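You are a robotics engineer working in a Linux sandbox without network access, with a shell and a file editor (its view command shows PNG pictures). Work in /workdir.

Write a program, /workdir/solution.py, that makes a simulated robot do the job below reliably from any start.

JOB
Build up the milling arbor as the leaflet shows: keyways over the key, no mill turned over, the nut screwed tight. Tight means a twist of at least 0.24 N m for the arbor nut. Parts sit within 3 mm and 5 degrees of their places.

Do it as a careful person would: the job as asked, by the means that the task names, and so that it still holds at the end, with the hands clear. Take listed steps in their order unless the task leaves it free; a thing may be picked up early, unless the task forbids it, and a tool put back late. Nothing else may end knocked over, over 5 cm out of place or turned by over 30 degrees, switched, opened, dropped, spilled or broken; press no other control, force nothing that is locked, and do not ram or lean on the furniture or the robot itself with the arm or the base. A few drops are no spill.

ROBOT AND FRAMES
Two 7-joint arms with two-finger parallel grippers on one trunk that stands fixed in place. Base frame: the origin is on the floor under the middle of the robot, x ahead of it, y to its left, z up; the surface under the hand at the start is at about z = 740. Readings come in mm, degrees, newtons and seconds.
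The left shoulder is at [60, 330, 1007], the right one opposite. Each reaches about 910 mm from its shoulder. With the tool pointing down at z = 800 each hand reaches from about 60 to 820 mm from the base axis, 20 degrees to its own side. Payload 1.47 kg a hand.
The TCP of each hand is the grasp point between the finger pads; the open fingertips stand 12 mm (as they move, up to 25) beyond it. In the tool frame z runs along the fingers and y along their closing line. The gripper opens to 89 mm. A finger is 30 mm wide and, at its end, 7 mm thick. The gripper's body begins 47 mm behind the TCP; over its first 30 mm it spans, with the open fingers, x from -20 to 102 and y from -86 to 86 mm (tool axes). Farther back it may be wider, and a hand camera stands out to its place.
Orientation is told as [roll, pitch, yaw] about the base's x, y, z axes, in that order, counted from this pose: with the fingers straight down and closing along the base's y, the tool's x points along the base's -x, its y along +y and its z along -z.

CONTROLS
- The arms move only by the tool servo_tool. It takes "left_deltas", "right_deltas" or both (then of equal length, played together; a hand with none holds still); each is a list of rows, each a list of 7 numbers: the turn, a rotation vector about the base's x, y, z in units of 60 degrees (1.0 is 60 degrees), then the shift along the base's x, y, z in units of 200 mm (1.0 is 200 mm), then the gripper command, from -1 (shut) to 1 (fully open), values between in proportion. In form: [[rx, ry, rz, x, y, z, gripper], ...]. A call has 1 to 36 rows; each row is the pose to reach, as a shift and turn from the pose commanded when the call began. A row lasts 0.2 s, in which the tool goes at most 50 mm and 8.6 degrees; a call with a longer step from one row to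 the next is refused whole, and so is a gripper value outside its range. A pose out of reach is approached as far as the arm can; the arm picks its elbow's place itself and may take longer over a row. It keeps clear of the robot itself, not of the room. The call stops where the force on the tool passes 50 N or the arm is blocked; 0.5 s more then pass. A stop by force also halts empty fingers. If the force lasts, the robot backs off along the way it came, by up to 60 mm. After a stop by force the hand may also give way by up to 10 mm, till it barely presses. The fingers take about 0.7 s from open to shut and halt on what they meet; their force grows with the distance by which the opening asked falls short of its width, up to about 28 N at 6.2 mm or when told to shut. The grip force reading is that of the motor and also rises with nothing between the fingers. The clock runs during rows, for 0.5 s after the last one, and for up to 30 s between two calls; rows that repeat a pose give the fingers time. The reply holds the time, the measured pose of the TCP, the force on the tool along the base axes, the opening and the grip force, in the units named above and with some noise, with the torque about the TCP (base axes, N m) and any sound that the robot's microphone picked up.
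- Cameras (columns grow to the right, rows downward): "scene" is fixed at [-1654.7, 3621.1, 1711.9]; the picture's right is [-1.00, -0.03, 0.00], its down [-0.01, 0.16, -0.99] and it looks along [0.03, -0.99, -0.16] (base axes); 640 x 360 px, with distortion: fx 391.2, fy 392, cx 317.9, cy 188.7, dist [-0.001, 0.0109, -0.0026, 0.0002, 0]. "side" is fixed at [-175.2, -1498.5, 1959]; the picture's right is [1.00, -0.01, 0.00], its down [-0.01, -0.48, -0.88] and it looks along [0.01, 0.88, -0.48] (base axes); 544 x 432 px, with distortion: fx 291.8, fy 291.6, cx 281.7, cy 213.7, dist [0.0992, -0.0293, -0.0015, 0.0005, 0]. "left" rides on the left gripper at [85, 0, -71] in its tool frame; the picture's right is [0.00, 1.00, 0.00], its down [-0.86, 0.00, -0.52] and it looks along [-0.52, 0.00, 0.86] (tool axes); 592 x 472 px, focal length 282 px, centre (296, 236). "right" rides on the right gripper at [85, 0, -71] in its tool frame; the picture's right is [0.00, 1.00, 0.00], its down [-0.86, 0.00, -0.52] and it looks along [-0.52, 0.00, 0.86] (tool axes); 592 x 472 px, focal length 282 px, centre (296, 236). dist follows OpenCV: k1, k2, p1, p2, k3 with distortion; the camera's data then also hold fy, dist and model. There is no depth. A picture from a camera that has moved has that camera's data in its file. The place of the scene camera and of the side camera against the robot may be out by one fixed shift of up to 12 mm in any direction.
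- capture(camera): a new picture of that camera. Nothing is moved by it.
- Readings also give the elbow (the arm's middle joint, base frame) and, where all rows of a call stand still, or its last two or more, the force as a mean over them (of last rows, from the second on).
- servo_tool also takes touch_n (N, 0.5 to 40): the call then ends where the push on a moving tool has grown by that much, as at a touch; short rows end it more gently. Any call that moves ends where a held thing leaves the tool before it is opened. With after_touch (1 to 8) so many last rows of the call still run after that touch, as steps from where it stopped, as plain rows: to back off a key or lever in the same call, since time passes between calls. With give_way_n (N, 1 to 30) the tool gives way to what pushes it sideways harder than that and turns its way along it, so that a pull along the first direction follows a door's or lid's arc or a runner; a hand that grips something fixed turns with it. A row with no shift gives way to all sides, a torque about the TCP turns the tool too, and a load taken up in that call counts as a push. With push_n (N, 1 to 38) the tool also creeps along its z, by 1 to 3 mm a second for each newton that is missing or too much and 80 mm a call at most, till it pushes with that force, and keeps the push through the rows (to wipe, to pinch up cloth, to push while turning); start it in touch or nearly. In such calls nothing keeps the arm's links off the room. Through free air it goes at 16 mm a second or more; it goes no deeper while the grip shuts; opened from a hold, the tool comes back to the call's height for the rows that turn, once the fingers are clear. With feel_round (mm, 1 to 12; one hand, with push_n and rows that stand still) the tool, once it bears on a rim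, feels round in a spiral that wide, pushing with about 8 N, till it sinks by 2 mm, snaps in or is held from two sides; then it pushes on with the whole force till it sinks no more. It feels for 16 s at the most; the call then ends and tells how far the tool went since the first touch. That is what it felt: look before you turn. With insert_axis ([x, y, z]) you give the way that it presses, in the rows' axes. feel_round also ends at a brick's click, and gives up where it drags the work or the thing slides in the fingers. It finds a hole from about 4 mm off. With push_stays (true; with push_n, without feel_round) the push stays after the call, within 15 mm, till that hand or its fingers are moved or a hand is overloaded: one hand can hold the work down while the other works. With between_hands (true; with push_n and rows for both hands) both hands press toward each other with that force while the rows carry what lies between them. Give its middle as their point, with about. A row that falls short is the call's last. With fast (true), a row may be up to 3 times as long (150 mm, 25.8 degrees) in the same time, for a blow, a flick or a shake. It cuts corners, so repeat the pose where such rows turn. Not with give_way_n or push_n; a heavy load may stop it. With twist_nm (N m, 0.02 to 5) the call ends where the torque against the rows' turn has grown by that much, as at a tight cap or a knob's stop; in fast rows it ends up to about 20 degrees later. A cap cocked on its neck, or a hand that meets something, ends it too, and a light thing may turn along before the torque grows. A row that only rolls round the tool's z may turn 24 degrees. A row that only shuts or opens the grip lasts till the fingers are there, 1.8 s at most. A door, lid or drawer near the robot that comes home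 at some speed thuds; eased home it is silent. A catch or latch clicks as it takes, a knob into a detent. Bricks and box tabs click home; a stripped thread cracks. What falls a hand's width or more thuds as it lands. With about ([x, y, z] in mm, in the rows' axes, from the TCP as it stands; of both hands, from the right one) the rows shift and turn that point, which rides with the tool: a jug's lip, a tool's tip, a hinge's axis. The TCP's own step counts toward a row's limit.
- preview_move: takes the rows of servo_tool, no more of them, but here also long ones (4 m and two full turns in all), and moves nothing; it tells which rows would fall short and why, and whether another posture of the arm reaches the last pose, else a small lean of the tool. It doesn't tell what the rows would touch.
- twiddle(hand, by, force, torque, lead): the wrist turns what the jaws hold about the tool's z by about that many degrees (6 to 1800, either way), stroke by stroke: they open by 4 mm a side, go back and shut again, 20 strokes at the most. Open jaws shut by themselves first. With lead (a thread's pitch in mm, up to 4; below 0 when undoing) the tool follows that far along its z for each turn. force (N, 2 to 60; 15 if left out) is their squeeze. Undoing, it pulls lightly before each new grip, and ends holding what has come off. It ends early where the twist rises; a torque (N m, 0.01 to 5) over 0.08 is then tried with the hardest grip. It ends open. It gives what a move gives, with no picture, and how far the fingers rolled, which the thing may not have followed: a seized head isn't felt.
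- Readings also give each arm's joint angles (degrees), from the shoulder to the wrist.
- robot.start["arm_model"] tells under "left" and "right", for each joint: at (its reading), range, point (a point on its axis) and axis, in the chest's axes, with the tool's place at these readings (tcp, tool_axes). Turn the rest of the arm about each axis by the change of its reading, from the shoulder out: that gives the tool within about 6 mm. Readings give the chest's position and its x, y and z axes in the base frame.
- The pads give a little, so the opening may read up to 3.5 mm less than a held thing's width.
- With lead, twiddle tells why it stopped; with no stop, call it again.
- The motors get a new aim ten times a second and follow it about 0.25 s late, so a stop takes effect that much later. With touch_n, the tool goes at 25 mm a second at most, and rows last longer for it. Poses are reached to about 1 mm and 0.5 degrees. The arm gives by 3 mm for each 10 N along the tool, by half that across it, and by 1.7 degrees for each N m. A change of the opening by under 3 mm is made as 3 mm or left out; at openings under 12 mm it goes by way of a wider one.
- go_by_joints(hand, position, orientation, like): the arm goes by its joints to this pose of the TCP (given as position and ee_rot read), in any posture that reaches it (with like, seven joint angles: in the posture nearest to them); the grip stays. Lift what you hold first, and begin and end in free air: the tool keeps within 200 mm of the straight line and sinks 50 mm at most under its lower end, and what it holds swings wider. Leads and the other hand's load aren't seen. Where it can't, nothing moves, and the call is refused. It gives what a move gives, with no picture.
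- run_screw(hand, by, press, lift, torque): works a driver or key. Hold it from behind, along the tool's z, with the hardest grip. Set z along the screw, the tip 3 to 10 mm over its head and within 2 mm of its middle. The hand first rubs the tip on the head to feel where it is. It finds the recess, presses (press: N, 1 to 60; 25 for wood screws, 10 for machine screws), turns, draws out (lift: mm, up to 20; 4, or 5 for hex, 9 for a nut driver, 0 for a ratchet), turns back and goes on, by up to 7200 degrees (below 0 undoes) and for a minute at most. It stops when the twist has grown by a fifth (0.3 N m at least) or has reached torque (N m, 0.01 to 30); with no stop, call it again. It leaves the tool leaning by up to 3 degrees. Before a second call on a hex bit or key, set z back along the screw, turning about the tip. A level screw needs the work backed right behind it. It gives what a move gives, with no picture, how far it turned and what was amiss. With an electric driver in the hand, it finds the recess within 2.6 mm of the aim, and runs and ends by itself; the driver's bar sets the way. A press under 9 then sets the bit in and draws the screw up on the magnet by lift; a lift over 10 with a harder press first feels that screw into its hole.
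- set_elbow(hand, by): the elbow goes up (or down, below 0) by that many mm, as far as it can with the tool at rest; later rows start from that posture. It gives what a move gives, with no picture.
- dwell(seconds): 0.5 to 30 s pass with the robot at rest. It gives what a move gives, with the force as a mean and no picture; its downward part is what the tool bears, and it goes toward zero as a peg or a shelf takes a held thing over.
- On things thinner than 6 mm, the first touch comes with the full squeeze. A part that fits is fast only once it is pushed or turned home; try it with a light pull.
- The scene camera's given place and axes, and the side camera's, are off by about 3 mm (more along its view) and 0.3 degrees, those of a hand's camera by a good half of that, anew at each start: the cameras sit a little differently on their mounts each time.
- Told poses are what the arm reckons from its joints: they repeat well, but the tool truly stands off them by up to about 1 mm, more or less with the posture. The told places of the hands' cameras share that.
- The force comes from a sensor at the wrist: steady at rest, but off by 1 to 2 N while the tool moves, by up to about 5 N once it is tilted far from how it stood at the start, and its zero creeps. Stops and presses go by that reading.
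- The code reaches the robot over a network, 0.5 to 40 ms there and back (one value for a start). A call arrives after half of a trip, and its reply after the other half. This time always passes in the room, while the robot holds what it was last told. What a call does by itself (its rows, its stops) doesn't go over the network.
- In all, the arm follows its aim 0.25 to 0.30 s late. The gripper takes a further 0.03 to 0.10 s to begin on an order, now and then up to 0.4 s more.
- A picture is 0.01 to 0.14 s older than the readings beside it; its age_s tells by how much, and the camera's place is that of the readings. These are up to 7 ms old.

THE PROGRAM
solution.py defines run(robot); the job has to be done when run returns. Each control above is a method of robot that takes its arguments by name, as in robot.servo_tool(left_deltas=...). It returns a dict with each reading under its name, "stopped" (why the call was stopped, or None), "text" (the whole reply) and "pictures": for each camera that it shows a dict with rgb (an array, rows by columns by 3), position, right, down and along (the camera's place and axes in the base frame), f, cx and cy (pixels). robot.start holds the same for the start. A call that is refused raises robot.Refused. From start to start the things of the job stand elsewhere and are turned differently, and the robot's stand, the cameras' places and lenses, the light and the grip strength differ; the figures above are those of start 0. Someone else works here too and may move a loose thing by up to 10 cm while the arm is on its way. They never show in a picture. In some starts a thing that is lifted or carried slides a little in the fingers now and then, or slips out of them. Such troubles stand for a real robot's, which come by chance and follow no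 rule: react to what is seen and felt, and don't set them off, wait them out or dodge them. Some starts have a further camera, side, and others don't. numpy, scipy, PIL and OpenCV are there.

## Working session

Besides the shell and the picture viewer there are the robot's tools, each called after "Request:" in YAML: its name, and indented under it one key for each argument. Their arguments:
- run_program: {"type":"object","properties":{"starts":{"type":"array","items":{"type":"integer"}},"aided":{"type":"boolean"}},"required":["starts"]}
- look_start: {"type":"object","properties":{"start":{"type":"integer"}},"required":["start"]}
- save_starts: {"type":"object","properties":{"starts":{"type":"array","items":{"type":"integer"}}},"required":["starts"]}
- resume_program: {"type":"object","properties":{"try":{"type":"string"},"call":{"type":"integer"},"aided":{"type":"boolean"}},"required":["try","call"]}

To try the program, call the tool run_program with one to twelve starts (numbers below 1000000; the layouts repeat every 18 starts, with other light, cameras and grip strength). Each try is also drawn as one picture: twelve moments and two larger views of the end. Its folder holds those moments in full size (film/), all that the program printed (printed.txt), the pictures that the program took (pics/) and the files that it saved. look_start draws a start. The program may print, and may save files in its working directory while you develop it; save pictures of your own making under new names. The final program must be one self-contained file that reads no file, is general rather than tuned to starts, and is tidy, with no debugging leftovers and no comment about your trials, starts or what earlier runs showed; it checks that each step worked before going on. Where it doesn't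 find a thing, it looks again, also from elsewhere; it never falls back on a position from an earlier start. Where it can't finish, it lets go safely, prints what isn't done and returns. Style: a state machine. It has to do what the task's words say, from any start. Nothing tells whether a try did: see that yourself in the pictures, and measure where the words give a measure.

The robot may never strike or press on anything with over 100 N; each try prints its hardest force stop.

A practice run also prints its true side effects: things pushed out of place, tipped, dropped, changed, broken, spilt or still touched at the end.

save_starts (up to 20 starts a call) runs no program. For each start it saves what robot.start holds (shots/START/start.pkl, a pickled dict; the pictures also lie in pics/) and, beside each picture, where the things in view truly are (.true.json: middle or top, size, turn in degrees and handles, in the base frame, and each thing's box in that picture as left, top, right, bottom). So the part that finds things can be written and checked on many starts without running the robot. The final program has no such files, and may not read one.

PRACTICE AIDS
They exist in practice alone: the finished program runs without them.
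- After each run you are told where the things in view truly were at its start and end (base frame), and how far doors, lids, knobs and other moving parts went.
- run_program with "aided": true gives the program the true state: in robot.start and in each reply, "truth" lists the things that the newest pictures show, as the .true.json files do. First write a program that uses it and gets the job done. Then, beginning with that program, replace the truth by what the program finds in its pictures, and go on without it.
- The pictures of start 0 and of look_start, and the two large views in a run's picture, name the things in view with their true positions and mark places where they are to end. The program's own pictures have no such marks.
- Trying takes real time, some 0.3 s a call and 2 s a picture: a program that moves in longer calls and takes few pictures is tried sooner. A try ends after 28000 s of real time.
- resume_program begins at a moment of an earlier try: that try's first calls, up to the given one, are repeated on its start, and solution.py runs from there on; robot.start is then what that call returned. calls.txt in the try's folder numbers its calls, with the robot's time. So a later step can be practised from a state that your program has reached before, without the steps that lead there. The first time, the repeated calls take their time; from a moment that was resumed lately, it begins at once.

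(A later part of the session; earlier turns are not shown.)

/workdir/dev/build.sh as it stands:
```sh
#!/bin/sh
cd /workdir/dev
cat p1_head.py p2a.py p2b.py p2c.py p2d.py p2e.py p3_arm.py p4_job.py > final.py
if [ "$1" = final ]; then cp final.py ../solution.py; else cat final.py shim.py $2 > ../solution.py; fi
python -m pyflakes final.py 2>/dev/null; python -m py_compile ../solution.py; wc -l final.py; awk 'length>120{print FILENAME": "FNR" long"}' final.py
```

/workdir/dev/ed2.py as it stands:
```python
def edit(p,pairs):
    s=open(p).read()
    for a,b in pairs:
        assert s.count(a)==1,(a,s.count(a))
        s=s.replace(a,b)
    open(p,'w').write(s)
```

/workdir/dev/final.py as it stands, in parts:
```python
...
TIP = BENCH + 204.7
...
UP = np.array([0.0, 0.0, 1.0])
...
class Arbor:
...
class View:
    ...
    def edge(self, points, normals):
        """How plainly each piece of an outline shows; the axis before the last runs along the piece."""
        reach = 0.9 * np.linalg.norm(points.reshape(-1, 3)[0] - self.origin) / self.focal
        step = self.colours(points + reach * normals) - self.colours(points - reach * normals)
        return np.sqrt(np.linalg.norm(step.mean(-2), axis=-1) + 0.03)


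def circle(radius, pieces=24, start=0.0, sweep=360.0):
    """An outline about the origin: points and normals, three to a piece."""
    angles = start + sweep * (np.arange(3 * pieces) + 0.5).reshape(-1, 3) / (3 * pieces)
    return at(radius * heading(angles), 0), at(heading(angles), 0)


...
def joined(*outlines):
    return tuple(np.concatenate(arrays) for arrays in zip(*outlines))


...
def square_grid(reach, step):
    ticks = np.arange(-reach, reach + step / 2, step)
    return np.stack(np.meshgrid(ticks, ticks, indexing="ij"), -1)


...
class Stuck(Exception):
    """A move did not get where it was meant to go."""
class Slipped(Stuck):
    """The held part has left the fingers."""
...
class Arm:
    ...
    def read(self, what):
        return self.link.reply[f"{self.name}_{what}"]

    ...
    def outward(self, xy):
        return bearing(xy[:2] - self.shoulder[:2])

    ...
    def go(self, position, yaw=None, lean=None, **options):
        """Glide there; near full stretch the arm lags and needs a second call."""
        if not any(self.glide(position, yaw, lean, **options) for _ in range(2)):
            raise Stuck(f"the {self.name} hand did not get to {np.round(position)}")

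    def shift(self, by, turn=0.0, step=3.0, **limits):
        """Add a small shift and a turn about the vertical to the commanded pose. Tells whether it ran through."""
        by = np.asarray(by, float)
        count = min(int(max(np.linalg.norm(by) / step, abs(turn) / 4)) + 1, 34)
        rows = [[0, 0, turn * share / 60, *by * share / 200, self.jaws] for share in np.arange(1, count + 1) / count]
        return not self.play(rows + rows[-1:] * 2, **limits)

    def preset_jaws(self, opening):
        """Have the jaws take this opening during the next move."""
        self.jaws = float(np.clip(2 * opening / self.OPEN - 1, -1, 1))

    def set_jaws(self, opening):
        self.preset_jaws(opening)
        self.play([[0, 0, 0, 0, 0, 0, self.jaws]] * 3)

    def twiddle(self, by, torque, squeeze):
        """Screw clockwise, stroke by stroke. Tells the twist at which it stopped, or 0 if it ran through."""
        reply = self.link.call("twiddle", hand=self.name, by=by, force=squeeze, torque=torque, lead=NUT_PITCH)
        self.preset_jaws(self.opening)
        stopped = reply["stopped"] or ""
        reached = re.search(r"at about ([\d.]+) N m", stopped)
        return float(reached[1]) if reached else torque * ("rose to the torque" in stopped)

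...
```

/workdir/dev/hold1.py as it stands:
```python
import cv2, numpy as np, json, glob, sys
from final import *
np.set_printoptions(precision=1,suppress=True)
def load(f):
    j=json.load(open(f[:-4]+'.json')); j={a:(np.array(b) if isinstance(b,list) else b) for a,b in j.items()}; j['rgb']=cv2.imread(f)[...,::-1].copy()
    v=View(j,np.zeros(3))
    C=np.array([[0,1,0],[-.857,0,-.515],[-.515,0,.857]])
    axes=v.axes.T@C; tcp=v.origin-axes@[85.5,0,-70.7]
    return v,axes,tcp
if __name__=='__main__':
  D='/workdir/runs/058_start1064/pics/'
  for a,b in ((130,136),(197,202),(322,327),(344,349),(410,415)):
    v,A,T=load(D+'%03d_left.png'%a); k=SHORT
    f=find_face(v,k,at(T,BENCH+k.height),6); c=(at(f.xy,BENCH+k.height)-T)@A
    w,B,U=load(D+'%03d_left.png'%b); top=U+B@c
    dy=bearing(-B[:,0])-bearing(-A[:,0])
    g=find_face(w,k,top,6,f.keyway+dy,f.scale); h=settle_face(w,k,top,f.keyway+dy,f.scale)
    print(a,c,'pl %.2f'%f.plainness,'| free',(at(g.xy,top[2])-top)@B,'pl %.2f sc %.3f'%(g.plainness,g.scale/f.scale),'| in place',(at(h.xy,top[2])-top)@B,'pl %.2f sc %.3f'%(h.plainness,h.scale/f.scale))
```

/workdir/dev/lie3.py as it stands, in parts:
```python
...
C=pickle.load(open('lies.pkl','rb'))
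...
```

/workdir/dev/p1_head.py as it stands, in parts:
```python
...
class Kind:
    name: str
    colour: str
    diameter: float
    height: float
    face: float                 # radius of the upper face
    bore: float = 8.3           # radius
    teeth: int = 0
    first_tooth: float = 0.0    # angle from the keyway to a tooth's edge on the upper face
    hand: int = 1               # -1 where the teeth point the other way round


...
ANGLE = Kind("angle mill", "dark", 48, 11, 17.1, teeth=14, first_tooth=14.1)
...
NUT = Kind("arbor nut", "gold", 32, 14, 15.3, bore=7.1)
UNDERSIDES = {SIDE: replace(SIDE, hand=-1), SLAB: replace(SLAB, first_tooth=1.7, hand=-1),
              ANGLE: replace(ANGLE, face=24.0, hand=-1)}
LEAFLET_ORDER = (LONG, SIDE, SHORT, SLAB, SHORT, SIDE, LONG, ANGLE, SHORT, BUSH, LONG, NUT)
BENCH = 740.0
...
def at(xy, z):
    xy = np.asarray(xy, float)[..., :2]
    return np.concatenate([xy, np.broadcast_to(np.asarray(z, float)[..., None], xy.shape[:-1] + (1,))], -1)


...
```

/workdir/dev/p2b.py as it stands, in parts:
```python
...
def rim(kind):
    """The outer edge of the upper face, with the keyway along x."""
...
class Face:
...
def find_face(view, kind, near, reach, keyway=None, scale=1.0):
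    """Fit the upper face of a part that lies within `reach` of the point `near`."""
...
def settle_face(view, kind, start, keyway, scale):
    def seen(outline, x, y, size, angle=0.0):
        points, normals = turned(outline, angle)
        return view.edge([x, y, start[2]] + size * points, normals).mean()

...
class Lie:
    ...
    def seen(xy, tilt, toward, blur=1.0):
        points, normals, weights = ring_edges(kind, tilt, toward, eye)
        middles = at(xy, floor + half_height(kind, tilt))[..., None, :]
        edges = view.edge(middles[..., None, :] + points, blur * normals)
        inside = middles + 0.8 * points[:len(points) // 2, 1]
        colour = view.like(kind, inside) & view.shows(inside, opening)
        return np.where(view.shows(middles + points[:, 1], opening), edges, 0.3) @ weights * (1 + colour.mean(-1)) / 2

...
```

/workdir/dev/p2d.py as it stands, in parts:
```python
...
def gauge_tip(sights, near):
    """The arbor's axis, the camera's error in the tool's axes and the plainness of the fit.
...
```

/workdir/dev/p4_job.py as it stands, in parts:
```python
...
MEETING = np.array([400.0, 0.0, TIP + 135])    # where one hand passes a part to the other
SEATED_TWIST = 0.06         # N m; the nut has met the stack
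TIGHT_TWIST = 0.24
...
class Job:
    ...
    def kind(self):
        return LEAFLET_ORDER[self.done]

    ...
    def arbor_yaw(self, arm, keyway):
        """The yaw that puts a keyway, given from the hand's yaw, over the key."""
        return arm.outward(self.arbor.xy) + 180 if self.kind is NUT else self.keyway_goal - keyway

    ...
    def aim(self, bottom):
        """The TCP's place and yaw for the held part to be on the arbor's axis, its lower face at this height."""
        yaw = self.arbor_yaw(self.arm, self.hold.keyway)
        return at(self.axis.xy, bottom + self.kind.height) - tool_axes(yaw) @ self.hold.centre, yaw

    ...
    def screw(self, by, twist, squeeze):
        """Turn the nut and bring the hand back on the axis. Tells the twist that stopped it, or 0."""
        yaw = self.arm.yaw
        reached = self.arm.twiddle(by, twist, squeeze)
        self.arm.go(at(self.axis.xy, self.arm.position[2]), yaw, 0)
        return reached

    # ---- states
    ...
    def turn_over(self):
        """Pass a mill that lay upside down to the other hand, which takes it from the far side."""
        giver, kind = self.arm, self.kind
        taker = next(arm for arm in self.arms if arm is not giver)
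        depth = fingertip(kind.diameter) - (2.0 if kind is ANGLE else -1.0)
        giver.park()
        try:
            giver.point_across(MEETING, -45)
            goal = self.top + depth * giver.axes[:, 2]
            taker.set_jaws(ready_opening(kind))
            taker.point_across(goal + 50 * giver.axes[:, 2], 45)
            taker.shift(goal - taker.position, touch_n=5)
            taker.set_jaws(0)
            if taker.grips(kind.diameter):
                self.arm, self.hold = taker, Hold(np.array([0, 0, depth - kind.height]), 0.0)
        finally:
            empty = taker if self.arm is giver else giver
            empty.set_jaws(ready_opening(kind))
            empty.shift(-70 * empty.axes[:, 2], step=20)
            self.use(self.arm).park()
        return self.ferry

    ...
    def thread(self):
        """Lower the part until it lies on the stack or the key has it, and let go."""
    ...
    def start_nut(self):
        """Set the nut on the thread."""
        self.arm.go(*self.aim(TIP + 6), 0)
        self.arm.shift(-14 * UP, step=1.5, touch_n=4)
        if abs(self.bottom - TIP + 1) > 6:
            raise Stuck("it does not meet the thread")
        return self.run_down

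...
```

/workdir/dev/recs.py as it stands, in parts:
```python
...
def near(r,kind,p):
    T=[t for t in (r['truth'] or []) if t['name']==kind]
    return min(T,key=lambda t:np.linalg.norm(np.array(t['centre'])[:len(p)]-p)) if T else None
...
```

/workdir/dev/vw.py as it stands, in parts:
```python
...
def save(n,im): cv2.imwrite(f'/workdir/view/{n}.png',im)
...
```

```bash
cd /workdir; cat dev/p2a.py dev/p2b.py dev/p2e.py; python - <<'EOF'
from PIL import Image
D='runs/060_start1080/pics/'
ns=(444,449,454,494,499,504)
W=Image.new('RGB',(400*3,400*2))
for i,n in enumerate(ns):
    m=Image.open(D+f'{n}_left.png'); cy=255 if i%3==0 else 303
    W.paste(m.crop((296-55,cy-55,296+55,cy+55)).resize((400,400),Image.BICUBIC),(400*(i%3),400*(i//3)))
W.save('dev/v_1080c.png')
EOF
```

```text
# ---------------------------------------------------------------- pictures

TO_TINT = np.array([[1 / 3, 1, 0.5], [1 / 3, -1, 0.5], [1 / 3, 0, -1]], np.float32)
CLEAR_ROWS = 262                # the fingers never show above this row of a picture


class Tint:
    """How much lighter, redder and yellower than the bench's wood things are, as logarithms."""

    def __init__(self, values):
        self.light, self.red, self.yellow = np.moveaxis(values, -1, 0)
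        self.grey = (self.yellow < -0.1) & (self.yellow > -0.42)

    def coloured_like(self, kind):
        if kind.colour == "blue":
            return self.yellow < -0.38
        if kind.colour == "bronze":
            return (self.red > 0.12) & (self.red > 0.35 * self.yellow)
        if kind.colour == "gold":
            glare = (self.light > 0.5) & (self.red < 0.1)
            return (self.yellow > 0.2) & (self.red < 0.3 * self.yellow) | glare
        if kind.colour == "bright":
            return self.grey & (self.light > -0.5)
        black = (self.light < -1) & (self.yellow < 0.05)
        return self.grey & (self.light < (-0.05 if kind.colour == "grey" else -0.15)) | black


class View:
    """A picture of a hand's camera, read at points of the base frame."""

    def __init__(self, picture, shift=0.0):
        self.origin = np.array(picture["position"], float) + shift
        self.axes = np.array([picture["right"], picture["down"], picture["along"]], float)
        self.focal = picture["f"]
        self.middle = np.array([picture["cx"], picture["cy"]]) - 0.5
        self.tone = cv2.GaussianBlur(np.log(np.asarray(picture["rgb"], np.float32) + 8), (0, 0), 0.6)
        tints = self.tone[:CLEAR_ROWS:4, ::4].reshape(-1, 3) @ TO_TINT
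        self.wood = np.median(tints[tints[:, 2] > np.percentile(tints[:, 2], 85) - 0.16], 0)

    def pixels(self, points):
        local = (points - self.origin) @ self.axes.T
        return self.middle + self.focal * local[..., :2] / np.maximum(local[..., 2:], 1)

    def colours(self, points):
        """The logarithms of red, green and blue at these points."""
        pixels = self.pixels(points).astype(np.float32)
        flat = pixels.reshape(-1, 2)
        sheet = np.resize(flat, (len(flat) // 1000 + 1, 1000, 2))
        colours = cv2.remap(self.tone, sheet, None, cv2.INTER_LINEAR, borderMode=cv2.BORDER_REPLICATE)
        return colours.reshape(-1, 3)[:len(flat)].reshape(pixels.shape[:-1] + (3,))

    def like(self, kind, points):
        """Which points have this kind's colour."""
        return Tint(self.colours(points) @ TO_TINT - self.wood).coloured_like(kind)

    def shows(self, points, opening=0.0):
        """Which points lie in the picture above the fingers, or between them at this opening."""
        column, row = np.moveaxis(self.pixels(points), -1, 0)
        clear = (row < CLEAR_ROWS) | (np.abs(column - self.middle[0]) < 1.05 * opening)
        return (column > 1) & (column < self.tone.shape[1] - 2) & (row > 1) & clear

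    def edge(self, points, normals):
        """How plainly each piece of an outline shows; the axis before the last runs along the piece."""
        reach = 0.9 * np.linalg.norm(points.reshape(-1, 3)[0] - self.origin) / self.focal
        step = self.colours(points + reach * normals) - self.colours(points - reach * normals)
        return np.sqrt(np.linalg.norm(step.mean(-2), axis=-1) + 0.03)


def circle(radius, pieces=24, start=0.0, sweep=360.0):
    """An outline about the origin: points and normals, three to a piece."""
    angles = start + sweep * (np.arange(3 * pieces) + 0.5).reshape(-1, 3) / (3 * pieces)
    return at(radius * heading(angles), 0), at(heading(angles), 0)


def line(start, end, pieces=1):
    start, end = np.array(start, float), np.array(end, float)
    shares = (np.arange(3 * pieces) + 0.5).reshape(-1, 3, 1) / (3 * pieces)
    points = at(start + shares * (end - start), 0)
    return points, np.broadcast_to(at(heading(bearing(end - start) + 90), 0), points.shape)


def joined(*outlines):
    return tuple(np.concatenate(arrays) for arrays in zip(*outlines))


def turned(outline, angle):
    cos, sin = heading(angle)
    return tuple(array @ np.array([[cos, sin, 0], [-sin, cos, 0], [0, 0, 1]]) for array in outline)


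def square_grid(reach, step):
    ticks = np.arange(-reach, reach + step / 2, step)
    return np.stack(np.meshgrid(ticks, ticks, indexing="ij"), -1)


def climb(score, start, steps):
    """The nearest peak of a score."""
    start = np.array(start, float)
    simplex = np.vstack([start, start + np.diag(steps)])
    options = {"initial_simplex": simplex, "xatol": 0.02, "fatol": 1e-4}
    return optimize.minimize(lambda x: -score(x), start, method="Nelder-Mead", options=options).x


# ---------------------------------------------------------------- a part from near

KEYWAY = joined(line((8.4, -2.4), (10.4, -2.4)), line((10.4, -2.4), (10.4, 2.4), 2), line((10.4, 2.4), (8.4, 2.4)))


def rim(kind):
    """The outer edge of the upper face, with the keyway along x."""
    if not kind.teeth:
        return circle(kind.face)
    pitch = 360 / kind.teeth
    shares = np.array([-0.03, 0.0, 0.2, 0.55, 0.82])
    radii = kind.face * np.array([0.83, 1.0, 1.0, 0.925, 0.83])
    corners = radii[:, None] * heading(kind.hand * (kind.first_tooth + pitch * shares))
    tooth = joined(*(line(a, b) for a, b in zip(corners, corners[1:])))
    return joined(*(turned(tooth, pitch * n) for n in range(kind.teeth)))


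@dataclass
class Face:
    """The upper face of a part as a picture shows it."""
    xy: np.ndarray
    scale: float                # apparent size at the assumed height
    keyway: float
    plainness: float            # of its outline
    upside_down: bool


def find_face(view, kind, near, reach, keyway=None, scale=1.0):
    """Fit the upper face of a part that lies within `reach` of the point `near`."""
    bore = circle(kind.bore)
    round_edges = bore if kind.teeth else joined(bore, rim(kind))
    spots = near + at(square_grid(reach, 0.6), 0)
    coarse = view.edge(spots[:, :, None, None] + scale * round_edges[0], round_edges[1]).mean(-1)
    peaks = coarse == ndimage.maximum_filter(coarse, 5)
    sides = [kind, UNDERSIDES[kind]] if kind.teeth and keyway is None else [kind]

    def best(starts):
        faces = [settle_face(view, side, start, keyway, scale) for side in sides for start in starts]
        return max(faces, key=lambda face: face.plainness)

    face = best(spots[peaks][np.argsort(-coarse[peaks])[:3]])
    return best([at(face.xy, near[2])]) if len(sides) > 1 else face


def settle_face(view, kind, start, keyway, scale):
    def seen(outline, x, y, size, angle=0.0):
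        points, normals = turned(outline, angle)
        return view.edge([x, y, start[2]] + size * points, normals).mean()

    bore, outer = circle(kind.bore, 22, 18, 324), rim(kind)
    edges = circle(kind.bore) if kind.teeth else joined(circle(kind.bore), outer)
    x, y, size = climb(lambda v: seen(edges, *v) - 20 * (v[2] - scale) ** 2, [*start[:2], scale], [0.4, 0.4, 0.02])
    if kind is NUT:
        return Face(np.array([x, y]), size, 0.0, seen(edges, x, y, size), False)
    angles = np.arange(0.0, 360, 3) if keyway is None else keyway + np.arange(-30.0, 31, 3)
    scores = np.array([seen(KEYWAY, x, y, size, angle) + bool(kind.teeth) * seen(outer, x, y, size, angle)
                       for angle in angles])

    def whole(v):
        return 0.4 * seen(bore, *v) + 0.4 * seen(outer, *v) + 0.2 * seen(KEYWAY, *v)

    fit = climb(whole, [x, y, size, angles[scores.argmax()]], [0.3, 0.3, 0.015, 2.0])
    return Face(fit[:2], fit[2], wrap(fit[3]), whole(fit), kind.hand < 0)


@dataclass
class Lie:
    """How a part rests, taken as a plain ring."""
    middle: np.ndarray
    tilt: float                 # of its axis from the vertical
    toward: float               # the bearing that its upper face looks to
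    plainness: float


def half_height(kind, tilt):
    return np.abs(heading(tilt)) @ [kind.height / 2, kind.diameter / 2]


def ring_edges(kind, tilt, toward, eye):
    """The edges of a tilted ring that are seen from the direction `eye`, from its middle; the outermost come first.

    With points and normals comes a weight for each piece, by its length in the picture.
    """
    cos, sin = heading(tilt)
    axis = at(sin * heading(toward), cos)
    axis *= np.copysign(1, axis @ eye)
    side = np.cross(axis, eye) / np.linalg.norm(np.cross(axis, eye))
    (near, far), half = np.array([kind.face, kind.diameter / 2]) * (0.94 if kind.teeth else 1), kind.height / 2
    flanks = [line((-half, sign * far), (half, sign * near), 2)[0][..., ::-1] for sign in (-1, 1)]
    arc = circle(1, 8, -90, 180)[0]
    outer = np.concatenate([far * arc - half * UP, half * UP - near * arc, *flanks])
    inner = np.concatenate([near * arc, circle(kind.bore, 12)[0]]) + half * UP
    points = np.concatenate([outer, inner]) @ [np.cross(side, axis), side, axis]
    normals = np.cross(points[:, 2] - points[:, 0], eye)
    lengths = np.linalg.norm(normals, axis=1) + 1e-6
    weights = lengths * np.repeat([1, min(2.5 * axis @ eye, 1)], [len(outer), len(inner)])
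    return points, (normals / lengths[:, None])[:, None], weights / weights.sum()


def find_lie(view, kind, near, floor, opening):
    """Fit a part near this place, whether it is flat, leans on something or stands on its edge."""
    eye = view.origin - at(near, floor + kind.diameter / 2)
    eye /= np.linalg.norm(eye)

    def seen(xy, tilt, toward, blur=1.0):
        points, normals, weights = ring_edges(kind, tilt, toward, eye)
        middles = at(xy, floor + half_height(kind, tilt))[..., None, :]
        edges = view.edge(middles[..., None, :] + points, blur * normals)
        inside = middles + 0.8 * points[:len(points) // 2, 1]
        colour = view.like(kind, inside) & view.shows(inside, opening)
        return np.where(view.shows(middles + points[:, 1], opening), edges, 0.3) @ weights * (1 + colour.mean(-1)) / 2

    spots = near + square_grid(21, 1.5).reshape(-1, 2)

    def fit(tilt, towards):
        scores = np.array([seen(spots, tilt, toward, 3) for toward in towards])
        row, column = np.unravel_index(scores.argmax(), scores.shape)
        pose = [*spots[column], tilt, towards[row]]
        for blur in (2, 1):
            pose = climb(lambda v: seen(v[:2], *v[2:], blur), pose, [0.7, 0.7, 4, 4])
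        tilt = wrap(2 * pose[2]) / 2
        middle = at(pose[:2], floor + half_height(kind, tilt))
        return Lie(middle, abs(tilt), pose[3] + 180 * (tilt < 0), seen(pose[:2], *pose[2:]))

    fits = [fit(0, [0]), fit(25, np.arange(0, 360, 20)), fit(90, np.arange(0, 180, 10))]
    return max(fits, key=lambda lie: lie.plainness)



def threaded_edges(view, kind, arbor, top):
    """Rim and bore of a part on the arbor, turned to the key, without the pieces that the shaft hides."""
    outlines = []
    for outline in (rim(kind), circle(kind.bore, 22, 18, 324)):
        points, normals = turned(outline, arbor.key)
        middles = points[:, 1, :2]
        ray = view.origin[:2] - arbor.xy - middles
        share = np.clip(-(middles * ray).sum(1) / (ray * ray).sum(1), 0, max(TIP - top, 0) / (view.origin[2] - top))
        free = np.linalg.norm(middles + share[:, None] * ray, axis=1) > 8.1
        outlines.append((points[free], normals[free]))
    return outlines


def skin(kind, facing):
    """Points on the half of a part that faces this way, from the middle of its lower face."""
    ways = heading(facing + np.linspace(-110, 110, 12))
    outer = kind.face * (0.8 if kind.teeth else 0.92)
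    rings = [(radius, kind.height) for radius in np.linspace(min(11, outer - 1), outer, 3)]
    rings.append((0.43 * kind.diameter, 0.3 * kind.height))
    return np.concatenate([at(radius * ways, height) for radius, height in rings])


def gap_on_arbor(view, kind, arbor, seat):
    """How far above its seat a part of this kind is, seen from aside; None if it is not on the arbor."""
    facing = bearing(view.origin[:2] - arbor.xy)
    outer, _ = threaded_edges(view, kind, arbor, seat + kind.height)
    middles = at(arbor.xy + np.arange(-1.5, 1.6, 0.5)[:, None] * heading(facing + 90), 0)[:, None, None]

    def seen(gap):
        turns = np.arange(-4, 4.1, 2) if gap < 6 else np.arange(0, 360 / kind.teeth, 2) if kind.teeth else [0]
        outline = max(view.edge(middles + (seat + gap + kind.height) * UP + points, normals).mean(-1).max()
                      for points, normals in (turned(outer, turn) for turn in turns))
        return outline * (0.25 + view.like(kind, at(arbor.xy, seat + gap) + skin(kind, facing)).mean())

    gaps = np.arange(-4, TIP - seat + 1, 0.75)
    scores = np.array([seen(gap) for gap in gaps])
    gap = gaps[scores.argmax()]
    return gap if scores.max() > (0.55 if gap < 4 else 0.68) else None


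def keyway_on_arbor(view, kind, arbor, top):
    """The bearing of the topmost part's keyway, seen steeply from the key's side."""
    def seen(outline, x, y, size):
        return view.edge([x, y, top] + size * outline[0], outline[1]).mean()

    edges = joined(*threaded_edges(view, kind, arbor, top))
    place = climb(lambda v: seen(edges, *v) - 20 * (v[2] - 1) ** 2, [*arbor.xy, 1.0], [0.3, 0.3, 0.015])
    angles = arbor.key + np.arange(-40, 40.1, 0.25)
    scores = ndimage.gaussian_filter1d([seen(turned(KEYWAY, angle), *place) for angle in angles], 4)
    return angles[scores.argmax()]
```

View /workdir/dev/v_1080c.png

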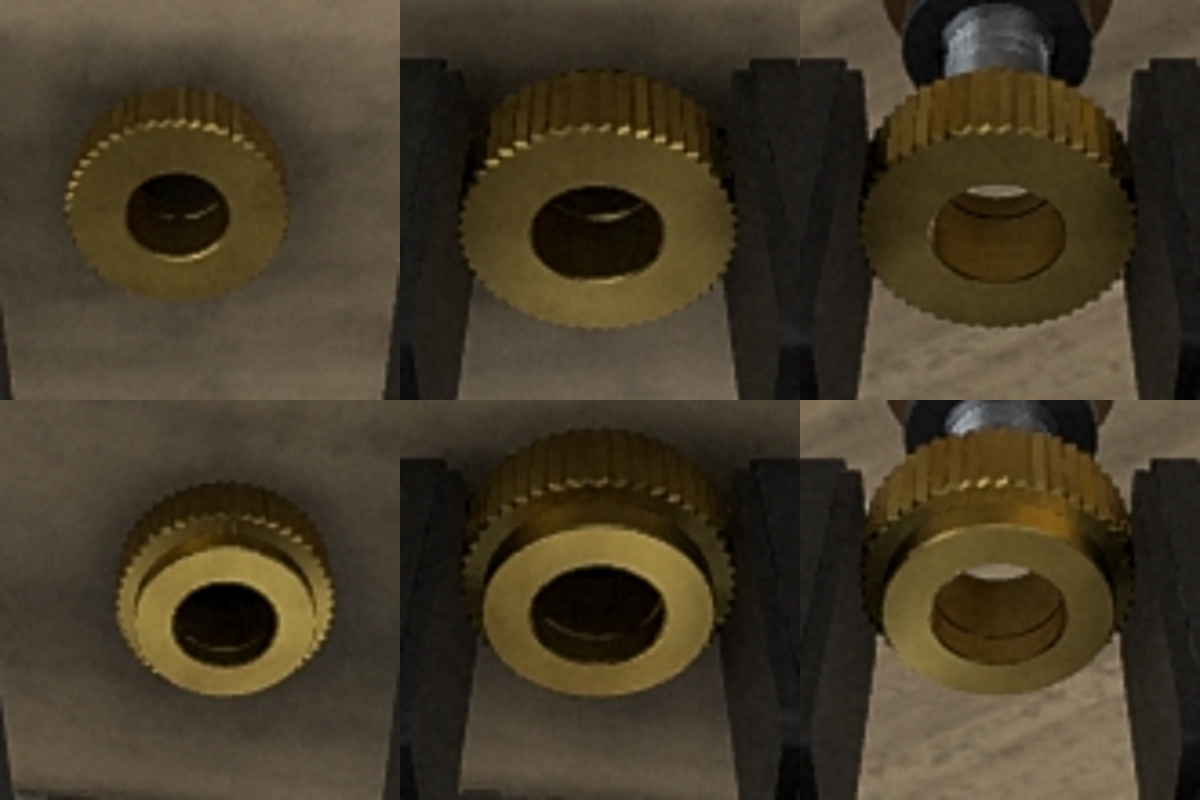

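```bash
cd /workdir/dev; cat > e_nut.py <<'EOF'
from ed2 import edit
edit('p1_head.py', [("ANGLE: replace(ANGLE, face=24.0, hand=-1)}", "ANGLE: replace(ANGLE, face=24.0, hand=-1), NUT: replace(NUT, face=12.4, hand=-1)}"),
 ("    hand: int = 1               # -1 where the teeth point the other way round", "    hand: int = 1               # -1 for the underside, where any teeth point the other way round")])
edit('p2b.py', [('''    bore = circle(kind.bore)
    round_edges = bore if kind.teeth else joined(bore, rim(kind))
    spots = near + at(square_grid(reach, 0.6), 0)
    coarse = view.edge(spots[:, :, None, None] + scale * round_edges[0], round_edges[1]).mean(-1)
    peaks = coarse == ndimage.maximum_filter(coarse, 5)
    sides = [kind, UNDERSIDES[kind]] if kind.teeth and keyway is None else [kind]

    def best(starts):
        faces = [settle_face(view, side, start, keyway, scale) for side in sides for start in starts]
        return max(faces, key=lambda face: face.plainness)

    face = best(spots[peaks][np.argsort(-coarse[peaks])[:3]])
    return best([at(face.xy, near[2])]) if len(sides) > 1 else face
''', '''    spots = near + at(square_grid(reach, 0.6), 0)
    sides = [kind, UNDERSIDES[kind]] if kind in UNDERSIDES and keyway is None else [kind]

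    def rough_places(side):
        points, normals = round_edges(side)
        coarse = view.edge(spots[:, :, None, None] + scale * points, normals).mean(-1)
        peaks = coarse == ndimage.maximum_filter(coarse, 5)
        return spots[peaks][np.argsort(-coarse[peaks])[:3]]

    def best(starts):
        faces = [settle_face(view, side, start, keyway, scale) for side in sides for start in starts(side)]
        return max(faces, key=lambda face: face.plainness)

    face = best(rough_places)
    return best(lambda side: [at(face.xy, near[2])]) if len(sides) > 1 else face
'''),
('''@dataclass
class Face:''', '''def round_edges(kind):
    return circle(kind.bore) if kind.teeth else joined(circle(kind.bore), rim(kind))


@dataclass
class Face:'''),
('''    bore, outer = circle(kind.bore, 22, 18, 324), rim(kind)
    edges = circle(kind.bore) if kind.teeth else joined(circle(kind.bore), outer)
''', '''    bore, outer, edges = circle(kind.bore, 22, 18, 324), rim(kind), round_edges(kind)
'''),
('''    if kind is NUT:
        return Face(np.array([x, y]), size, 0.0, seen(edges, x, y, size), False)
''', '''    if kind.name == NUT.name:
        return Face(np.array([x, y]), size, 0.0, seen(edges, x, y, size), kind.hand < 0)
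''')])
EOF
python e_nut.py; sh build.sh dev; cat > nut1.py <<'EOF'
from hold1 import *
import os
R=[]
for D in sorted(glob.glob('/workdir/runs/05[489]_*')+glob.glob('/workdir/runs/060_*')):
    fs=sorted([f for f in glob.glob(D+'/pics/*.png') if f.endswith(('left.png','right.png'))], key=lambda f:int(os.path.basename(f).split('_')[0]))
    if 'built up' not in open(D+'/printed.txt').read(): continue
    out=[]
    for f,reach in ((fs[-4],12),(fs[-3],6)):
        v,A,T=load(f); near=at(T,BENCH+14)
        g=find_face(v,NUT,near,reach); a=find_face(v,NUT,near,reach,0.0); b=find_face(v,UNDERSIDES[NUT],near,reach,0.0)
        out.append('%d %s up %.2f dn %.2f'%(T[2],'DOWN' if g.upside_down else '-',a.plainness,b.plainness))
        R.append(a.plainness-b.plainness)
    if min(R[-2:])<0.15: print(D[-13:],out)
print(np.sort(R).round(2).tolist())
EOF
python nut1.py
```

```text
1546 final.py
054_start1052 ['800 - up 0.77 dn 0.63', '765 - up 0.83 dn 0.66']
058_start1060 ['801 - up 0.88 dn 0.74', '765 - up 0.93 dn 0.73']
058_start1062 ['801 - up 0.86 dn 0.76', '765 - up 1.07 dn 0.76']
058_start1066 ['800 - up 0.83 dn 0.70', '765 - up 0.91 dn 0.71']
058_start1068 ['801 - up 0.86 dn 0.72', '765 - up 1.08 dn 0.79']
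059_start1064 ['801 - up 0.84 dn 0.71', '765 - up 1.02 dn 0.75']
060_start1074 ['800 - up 0.82 dn 0.69', '765 - up 0.99 dn 0.73']
060_start1080 ['801 DOWN up 1.03 dn 1.27', '764 DOWN up 0.95 dn 1.30']
060_start1082 ['800 - up 0.91 dn 0.79', '765 - up 1.05 dn 0.67']
[-0.3499999940395355, -0.23000000417232513, 0.10000000149011612, 0.11999999731779099, 0.12999999523162842, 0.12999999523162842, 0.12999999523162842, 0.14000000059604645, 0.14000000059604645, 0.15000000596046448, 0.15000000596046448, 0.15000000596046448, 0.1599999964237213, 0.1599999964237213, 0.17000000178813934, 0.17000000178813934, 0.17000000178813934, 0.17000000178813934, 0.17000000178813934, 0.18000000715255737, 0.18000000715255737, 0.18000000715255737, 0.18000000715255737, 0.18000000715255737, 0.1899999976158142, 0.1899999976158142, 0.1899999976158142, 0.20000000298023224, 0.20000000298023224, 0.20000000298023224, 0.20000000298023224, 0.20000000298023224, 0.20000000298023224, 0.20000000298023224, 0.20999999344348907, 0.20999999344348907, 0.20999999344348907, 0.20999999344348907, 0.20999999344348907, 0.2199999988079071, 0.2199999988079071, 0.2199999988079071, 0.2199999988079071, 0.2199999988079071, 0.2199999988079071, 0.23000000417232513, 0.23999999463558197, 0.23999999463558197, 0.23999999463558197, 0.23999999463558197, 0.23999999463558197, 0.25, 0.25, 0.25999999046325684, 0.25999999046325684, 0.27000001072883606, 0.27000001072883606, 0.27000001072883606, 0.2800000011920929, 0.2800000011920929, 0.2800000011920929, 0.28999999165534973, 0.28999999165534973, 0.28999999165534973, 0.30000001192092896, 0.3100000023841858, 0.33000001311302185, 0.3400000035762787, 0.38999998569488525, 0.4099999964237213]
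```

```bash
cd /workdir/dev; cat > e_nut2.py <<'EOF'
from ed2 import edit
edit('p4_job.py', [
('''SEATED_TWIST = 0.06 ''', '''FIRST_TURN = 90.0           # of the nut, before the fingers let go of it
SEATED_TWIST = 0.06 '''),
('''arm.outward(self.arbor.xy) + 180 if self.kind is NUT''', '''arm.outward(self.arbor.xy) + 180 + FIRST_TURN if self.kind is NUT'''),
('''        reached = self.arm.twiddle(by, twist, squeeze)
''', '''        reached = self.arm.twiddle(by, twist, squeeze)
        if self.arm.opening < NUT.diameter - 3:
            raise Slipped("the fingers have lost it")
'''),
('''        """Set the nut on the thread."""
        self.arm.go(*self.aim(TIP + 6), 0)
        self.arm.shift(-14 * UP, step=1.5, touch_n=4)
        if abs(self.bottom - TIP + 1) > 6:
            raise Stuck("it does not meet the thread")
''', '''        """Turn the nut onto the thread under a light push, and try with a light pull whether it has caught."""
        arm = self.arm
        arm.go(*self.aim(TIP + 6), 0)
        arm.shift(-14 * UP, step=1.5, touch_n=4)
        if abs(self.bottom - TIP + 1) > 6:
            raise Stuck("it does not meet the thread")
        arm.shift(np.zeros(3), turn=-FIRST_TURN, push_n=5)
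        bottom = self.bottom
        arm.shift(14 * UP, step=1, touch_n=9)
        if self.bottom > bottom + 3:
            raise Stuck("it has not caught the thread")
'''),
('"""Pass a mill that lay upside down', '"""Pass a part that lay upside down'),
])
EOF
python e_nut2.py; sh build.sh dev; cat p2d.py | sed -n 1,50p; cat > cal1.py <<'EOF'
from hold1 import *
import os
D=sys.argv[1]
for h in ('left','right'):
    fs=sorted(glob.glob(D+f'/pics/*_{h}.png'), key=lambda f:int(os.path.basename(f).split('_')[0]))
    L=[load(f) for f in fs[:14]]
    S=[(v,A) for v,A,T in L if abs(T[2]-TIP-18)<3][:5]
    xy=[T for v,A,T in L if abs(T[2]-TIP-18)<3][0][:2]
    r=gauge_tip(S,xy); print(h,r[0].round(2).tolist(),r[1].round(2).tolist(),r[2])
EOF
python cal1.py ../runs/060_start1080
```

```text
1555 final.py

# ---------------------------------------------------------------- the arbor from near

def plate_outline():
    corners = PLATE_HALF * np.array([[1, 1], [-1, 1], [-1, -1], [1, -1], [1, 1]])
    return joined(*(line(0.9 * a + 0.1 * b, 0.1 * a + 0.9 * b, 6) for a, b in zip(corners, corners[1:])))


def square_up(view, arbor):
    """The arbor's place and turn from the edges of its plate."""
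    outline = plate_outline()

    def seen(v):
        points, normals = turned(outline, v[2])
        return view.edge(at(v[:2], PLATE_TOP) + points, normals).mean()

    starts = [[*(arbor.xy + offset), arbor.key + turn]
              for offset in square_grid(9, 1.5).reshape(-1, 2) for turn in (-2, 0, 2)]
    fit = climb(seen, max(starts, key=seen), [0.7, 0.7, 0.7])
    return Arbor(fit[:2], fit[2])


def tip_outline(view, xy):
    """The flat of the arbor's tip and, seen from aside, the flanks of thread and shaft."""
    points, normals = circle(5.8, 12)
    outlines = [(points + TIP * UP, normals)]
    toward = view.origin[:2] - xy
    if np.linalg.norm(toward) > 50:
        for radius, low, high, pieces in ((6.9, SHOULDER + 5, TIP - 1.5, 2), (7.95, KEY_TOP + 6, SHOULDER - 2, 4)):
            heights = np.linspace(low, high, 3 * pieces).reshape(-1, 3, 1) * UP
            for side in (-90, 90):
                normal = at(heading(bearing(toward) + side), 0)
                outlines.append((heights + radius * normal, np.broadcast_to(normal, heights.shape)))
    return joined(*outlines)


def gauge_tip(sights, near):
    """The arbor's axis, the camera's error in the tool's axes and the plainness of the fit.

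    Each sight is a view with the tool's axes; they are taken from round about the tip and from above it.
    """
    outlines = [tip_outline(view, near) for view, _ in sights]
    places, errors = square_grid(7, 0.5).reshape(-1, 2), square_grid(9, 0.5).reshape(-1, 2)

    def rough(depth):
        spots, total = at(near + square_grid(20, 0.5), depth), 0
        for (view, axes), (points, normals) in zip(sights, outlines):
            scores = view.edge(spots[:, :, None, None] + points, normals).mean(-1)
            cells = np.rint((places[:, None] - errors @ axes[:2, :2].T + 20) / 0.5).astype(int)
            total = total + scores[cells[..., 0], cells[..., 1]]
left [590.49, 0.3] [-0.83, 0.02, -1.09] 0.7570902
right [590.42, 0.39] [0.69, 1.14, -1.61] 0.782557
```

```bash
cd /workdir/dev; cat > res11.py <<'EOF'

_init = Job.__init__
def init(self, robot):
    _init(self, robot); C = {'left': ([590.49, 0.3], [-0.83, 0.02, -1.09]), 'right': ([590.42, 0.39], [0.69, 1.14, -1.61])}
    self.done = 11; self.arbor = Arbor(np.array([590.4, 0.4]), 180.0)
    for arm in self.arms: arm.arbor_xy, arm.camera_shift = map(np.array, C[arm.name]); arm.preset_jaws(arm.opening)
Job.__init__ = init
EOF
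sh build.sh dev res11.py
```

```text
1555 final.py
```

Request:
resume_program:
  try: "060_start1080"
  call: 423
  aided: true

```text
start 1080: the program ran to its end; ended at 1194 s after 80 calls; force stops 0; side effects: none; picture: runs/063_start1080/film.png
truly, at the start (base frame, mm): long collar middle [701.0, 177.0, 748.0], turned 25.0 degrees; side mill middle [718.0, -254.0, 745.0], turned -160.0 degrees; short collar middle [436.0, 153.0, 744.0], turned 65.0 degrees; slab mill middle [446.0, -62.0, 750.0], turned 153.0 degrees; short collar middle [498.0, 34.0, 744.0], turned -45.0 degrees; side mill middle [731.0, -168.0, 745.0], turned 152.0 degrees; long collar middle [507.0, 94.0, 748.0], turned -115.0 degrees; angle mill middle [652.0, -143.0, 745.0], turned -175.0 degrees; short collar middle [723.0, 7.0, 744.0], turned -46.0 degrees; running bush middle [645.0, -421.0, 751.0], turned -14.0 degrees; long collar middle [771.0, 322.0, 748.0], turned -4.0 degrees; arbor nut middle [602.0, 192.0, 747.0], turned -124.0 degrees
truly, at the end (base frame, mm): arbor nut middle [590.0, 0.0, 941.0], turned 43.0 degrees
The arbor is built up and its nut is tightened with 0.25 N m.
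```

```bash
cd /workdir; cut -c1-230 $(ls -d runs/06*_start1080 | tail -1)/log.txt | sed "s/ q \[[^]]*\]//" | grep -v "go_by\|capture"
```

```text
STATE survey 11 arbor nut 
= parts Arbor(xy=array([590.4,   0.4]), key=180.0) Leaflet(right=array([ 787.17, -219.47]), left=array([779.83, 200.47])) [('arbor', 732.0, 154.0)]
STATE choose 11 arbor nut 
= way [732.5 154. ] None right left 10.0 0 8.5
STATE inspect 11 arbor nut 
17 878.3 servo l  [731.8, 154.4, 871.8] [-0.1, -0.3, 10.1] F [0.1, 0.2, -0.1] w 45.9 
18 879.8 servo l  [732.2, 154.3, 800.6] [0.1, 0.1, 10.1] F [0.1, 0.2, 0.0] w 45.9 
= find_face inspect arbor nut [733.25 156.24] sc 1.029 kw 0.0 pl 1.28 DOWN off [0.75 2.24] TRUE ([732.0, 156.0, 747.0], 'kw', 96.0, 'tilt', 180)
STATE grasp 11 arbor nut 
20 881.2 servo l  [733.2, 156.0, 787.4] [0.1, 0.1, 10.1] F [0.0, 0.1, 0.0] w 45.9 
21 883.9 servo l {'touch_n': 2} [733.6, 156.0, 762.7] [0.1, 0.1, 10.1] F [-0.3, 0.2, 0.5] w 45.9 ['stopped in row 11 (left hand): TOUCH']
22 885.1 servo l  [733.6, 155.7, 764.8] [0.1, 0.1, 10.1] F [0.0, 0.1, -0.2] w 45.9 
23 886.4 servo l  [733.6, 155.7, 764.8] [0.2, 0.1, 10.1] F [0.1, 0.1, -0.3] w 32.1 
= find_face grasp arbor nut [733.2  155.74] sc 1.034 kw 0.0 pl 1.28 DOWN off [-0.05 -0.5 ] TRUE ([732.0, 155.0, 747.0], 'kw', 96.0, 'tilt', 180)
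25 888.1 servo l  [733.3, 156.0, 802.8] [0.1, 0.1, 10.1] F [0.0, 0.0, -0.6] w 32.1 
STATE turn_over 11 arbor nut ('bottom 778.0', array([ 0.37,  0.  , 10.8 ]), '-10.1')
26 889.5 servo l  [733.1, 155.6, 863.1] [0.1, 0.1, 10.1] F [-0.1, 0.2, -0.5] w 32.1 
27 891.4 servo l  [687.0, 168.5, 1029.3] [-0.4, 0.0, 10.1] F [0.1, 0.3, -0.9] w 32.1 
30 899.5 servo r  [380.1, -460.0, 1097.5] [-0.2, -0.1, -100.0] F [-0.2, -0.2, -0.1] w 46.5 
32 906.7 servo r {'touch_n': 5} [400.4, -37.2, 1080.4] [-89.6, -45.0, 179.8] F [-0.1, -0.3, 0.2] w 46.5 
33 908.0 servo r  [400.6, -37.3, 1080.6] [-89.7, -45.0, 179.8] F [0.0, -0.2, 0.6] w 31.5 
34 910.1 servo l  [399.9, -0.1, 1079.8] [90.2, 45.0, -179.8] F [-1.5, 1.8, -0.3] w 45.9 
35 911.9 servo l  [399.7, 70.0, 1079.8] [90.2, 45.0, -179.8] F [-1.5, 1.5, -0.4] w 45.9 
STATE ferry 11 arbor nut ('bottom 1071.6', array([ 0.  ,  0.  , 11.55]), '0.0')
38 920.1 servo r  [380.2, -390.4, 1029.8] [0.0, 0.0, -100.0] F [-0.1, -0.4, -0.1] w 31.5 
39 922.5 servo r  [380.0, -389.3, 800.5] [-0.1, 0.0, -100.0] F [-0.3, -0.5, -0.3] w 31.5 
40 925.8 servo r {'touch_n': 3} [379.9, -389.6, 765.1] [0.0, 0.0, -100.0] F [-0.2, -0.6, 0.6] w 31.5 ['stopped in row 14 (right hand): TOUCH']
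41 927.2 servo r  [379.9, -389.6, 765.1] [0.0, 0.0, -100.0] F [-0.1, -0.2, 0.2] w 45.6 
42 928.5 servo r  [379.9, -389.8, 800.8] [0.0, 0.0, -100.0] F [0.1, -0.5, 0.0] w 45.6 
STATE choose 11 arbor nut 
= way [ 379.9 -389.6] -100.0 right right -180.0 0 0.0
STATE inspect 11 arbor nut 
43 930.9 servo r  [379.7, -390.6, 1030.2] [-0.2, 0.0, -100.0] F [0.0, -0.2, 0.1] w 45.6 
45 935.6 servo r  [379.7, -390.4, 801.4] [-0.1, 0.1, -179.7] F [-0.3, -0.2, 0.3] w 45.6 
= find_face inspect arbor nut [ 380.07 -390.  ] sc 1.028 kw 0.0 pl 0.77  off [ 0.17 -0.4 ] TRUE ([380.0, -390.0, 747.0], 'kw', 84.0, 'tilt', 0)
= find_lie inspect arbor nut [ 380.47 -390.14  748.21] tilt 4 toward 11 pl 0.64 TRUE ([380.0, -390.0, 747.0], 'kw', 84.0, 'tilt', 0)
= find_face inspect arbor nut [ 380.07 -390.01] sc 1.029 kw 0.0 pl 0.77  off [-0.4   0.14] TRUE ([380.0, -390.0, 747.0], 'kw', 84.0, 'tilt', 0)
STATE grasp 11 arbor nut 
47 938.0 servo r  [379.7, -389.7, 787.0] [0.3, -0.2, 179.8] F [-0.1, -0.1, 0.3] w 45.6 
48 940.5 servo r {'touch_n': 2} [380.5, -389.8, 763.6] [0.3, -0.1, 179.8] F [-0.6, -0.4, 1.5] w 45.6 ['stopped in row 10 (right hand): TOUCH']
49 941.6 servo r  [380.1, -389.6, 765.7] [0.4, -0.2, 179.8] F [0.0, 0.1, 0.6] w 45.6 
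50 943.0 servo r  [380.0, -389.7, 765.7] [0.3, -0.2, 179.8] F [-0.2, -0.2, 0.8] w 32.1 
= find_face grasp arbor nut [ 379.47 -390.27] sc 1.022 kw 0.0 pl 0.93  off [-0.6  -0.26] TRUE ([380.0, -390.0, 747.0], 'kw', 84.0, 'tilt', 0)
52 944.6 servo r  [380.1, -390.0, 803.9] [-0.1, 0.1, 179.8] F [0.3, -0.2, -0.2] w 32.1 
STATE carry 11 arbor nut ('bottom 778.2', array([-0.49,  0.  , 11.7 ]), '-179.8')
53 949.1 servo r  [520.8, -120.9, 803.7] [0.1, -0.1, -58.2] F [-0.1, -0.4, -0.2] w 32.1 
54 951.2 servo r  [520.1, -120.8, 984.3] [0.1, -0.1, -57.7] F [0.2, 0.0, -0.2] w 32.1 
55 953.2 servo r  [590.1, 0.5, 980.3] [-0.1, -0.1, -58.2] F [-0.5, -0.4, -0.5] w 32.1 
= find_face carry arbor nut [591.09  -1.26] sc 1.021 kw 0.0 pl 0.81  off [ 0.74 -1.32] TRUE ([590.0, 0.0, 962.0], 'kw', -154.0, 'tilt', 0)
STATE start_nut 11 arbor nut ('bottom 954.6', array([-0.49,  0.  , 11.7 ]), '-179.8')
57 954.4 servo r  [590.7, 1.3, 976.5] [-0.1, -0.1, -58.2] F [-0.3, 0.1, -0.2] w 32.1 
58 956.4 servo r {'touch_n': 4} [589.8, 1.0, 967.9] [-0.1, -0.1, -58.2] F [-0.2, -0.5, 0.4] w 32.1 ['stopped in row 7 (right hand): TOUCH']
59 961.9 servo r {'push_n': 5} [590.4, 0.8, 967.1] [0.0, -0.1, -147.8] F [-2.9, -3.4, 3.9] w 32.1 
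60 964.5 servo r {'touch_n': 9} [590.4, 0.8, 967.1] [0.0, -0.1, -147.8] F [-1.6, -2.4, -3.8] w 32.1 ['stopped in row 10 (right hand): TOUCH']
STATE run_down 11 arbor nut ('bottom 941.4', array([-0.49,  0.  , 11.7 ]), '-179.8')
61 1007.3 twidd r {'by': 540, 'force': 15, 'torque': 0.06, 'lead': 1.5} [589.9, 0.4, 965.0] [0.3, 0.8, -148.6] F [0.2, -0.2, 0.7] w 47.7 ['fingers rolled: 540.0', 'strokes: 5']
62 1008.5 servo r  [590.0, 0.5, 965.0] [0.3, 0.1, -147.6] F [0.2, 0.0, 0.4] w 47.7 
63 1064.0 twidd r {'by': 720, 'force': 15, 'torque': 0.06, 'lead': 1.5} [590.2, 0.7, 961.8] [0.3, 0.2, -147.8] F [0.1, 0.1, 0.5] w 47.7 ['fingers rolled: 720.0', 'strokes: 6']
64 1065.1 servo r  [590.3, 0.7, 961.8] [0.0, -0.1, -147.8] F [0.2, -0.1, 0.2] w 47.7 
65 1117.0 twidd r {'by': 720, 'force': 15, 'torque': 0.06, 'lead': 1.5} [590.0, 0.5, 959.6] [0.5, 0.0, 160.0] F [0.0, 0.0, 0.4] w 46.8 ['fingers rolled: 624.0', 'strokes: 6', 'stopped: the twist at th
66 1119.5 servo r  [590.3, 0.1, 959.7] [0.0, -0.1, -147.9] F [-0.2, -0.3, 0.6] w 46.8 
STATE tighten 11 arbor nut 
67 1134.0 twidd r {'by': 45, 'force': 60, 'torque': 0.16, 'lead': 1.5} [590.1, 0.3, 959.7] [0.0, -0.1, -173.6] F [0.4, -0.3, 0.8] w 47.7 ['fingers rolled: 24.0', 'strokes: 2', 'stopped: the twist at t
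68 1135.7 servo r  [589.9, 0.3, 959.5] [0.1, -0.1, -148.0] F [0.3, -0.3, 0.8] w 47.7 
69 1149.1 twidd r {'by': 30, 'force': 60, 'torque': 0.2, 'lead': 1.5} [589.9, 0.3, 959.6] [0.0, -0.1, -157.6] F [0.2, -0.2, 0.6] w 47.7 ['fingers rolled: 1.0', 'strokes: 2', 'stopped: the twist at the
70 1150.5 servo r  [590.8, 0.5, 959.7] [0.0, 0.0, -148.1] F [0.1, -0.2, 0.6] w 47.7 
71 1163.8 twidd r {'by': 25, 'force': 60, 'torque': 0.25, 'lead': 1.5} [590.8, 0.9, 959.2] [-0.2, 0.0, -154.8] F [0.0, -0.2, 1.1] w 47.7 ['fingers rolled: 1.0', 'strokes: 2', 'stopped: the twist at th
72 1165.0 servo r  [590.4, 0.1, 959.5] [-0.2, 0.0, -148.4] F [0.0, 0.1, 0.5] w 47.7 
73 1180.6 twidd r {'by': 22, 'force': 60, 'torque': 0.3, 'lead': 1.5} [590.3, 0.4, 958.8] [-0.2, 0.0, -177.9] F [0.0, -0.1, 0.3] w 47.7 ['fingers rolled: 22.0', 'strokes: 2']
74 1182.4 servo r  [590.4, 0.5, 958.6] [-0.1, 0.0, -148.6] F [0.1, -0.1, 0.8] w 47.7 
75 1183.5 servo r  [590.4, 0.4, 958.7] [-0.1, 0.0, -148.6] F [0.0, -0.1, 1.0] w 47.7 
76 1184.7 servo r  [590.2, -0.3, 987.3] [-0.1, 0.1, -148.6] F [0.4, -0.3, 0.7] w 47.7 
STATE check 11 arbor nut 
77 1189.6 servo r  [550.1, 3.2, 986.7] [0.3, -0.4, -3.4] F [0.3, 0.2, 0.8] w 88.8 
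= gap_on_arbor check arbor nut 0.5 TRUE ([590.0, 0.0, 941.0], 'kw', -47.0, 'tilt', 0)
STATE finish 11 arbor nut 
STATE clear_hands 11 arbor nut 
79 1191.0 servo r  [549.8, 2.9, 1029.2] [-0.2, -0.3, -3.0] F [0.2, -0.1, 0.6] w 88.8 
cpu 4.975433094
```

```bash
cd /workdir; tail -8 runs/063_start1080/calls.txt; cat > dev/peek3.py <<'EOF'

def run(robot):
    s = robot.start
    h = min(('left', 'right'), key=lambda h: s[h + '_position'][2])
    J = Job(robot); J.done = 11
    arm = J.arm = next(a for a in J.arms if a.name == h)
    def show(tag):
        r = J.link.reply
        t = [(t['name'][:5], t['yaw']) for t in robot.capture(camera=h)['truth'] if t['centre'][2] > 915]
        print(tag, r[h + '_ee_rot'][2], r[h + '_wrist_torque'][2], t)
    arm.preset_jaws(arm.opening); arm.shift(np.zeros(3)); show('open')
    arm.set_jaws(0); show('shut')
    for i in range(12):
        arm.shift(np.zeros(3), turn=-1.0 if i < 6 else -3); show(i)
EOF
cd dev; cat final.py peek3.py > ../solution.py
```

```text
496 1180.6 s twiddle
497 1182.4 s servo_tool
498 1183.5 s servo_tool
499 1184.7 s servo_tool
500 1189.6 s servo_tool
501 1189.6 s capture
502 1191.0 s servo_tool
503 1193.6 s go_by_joints
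```

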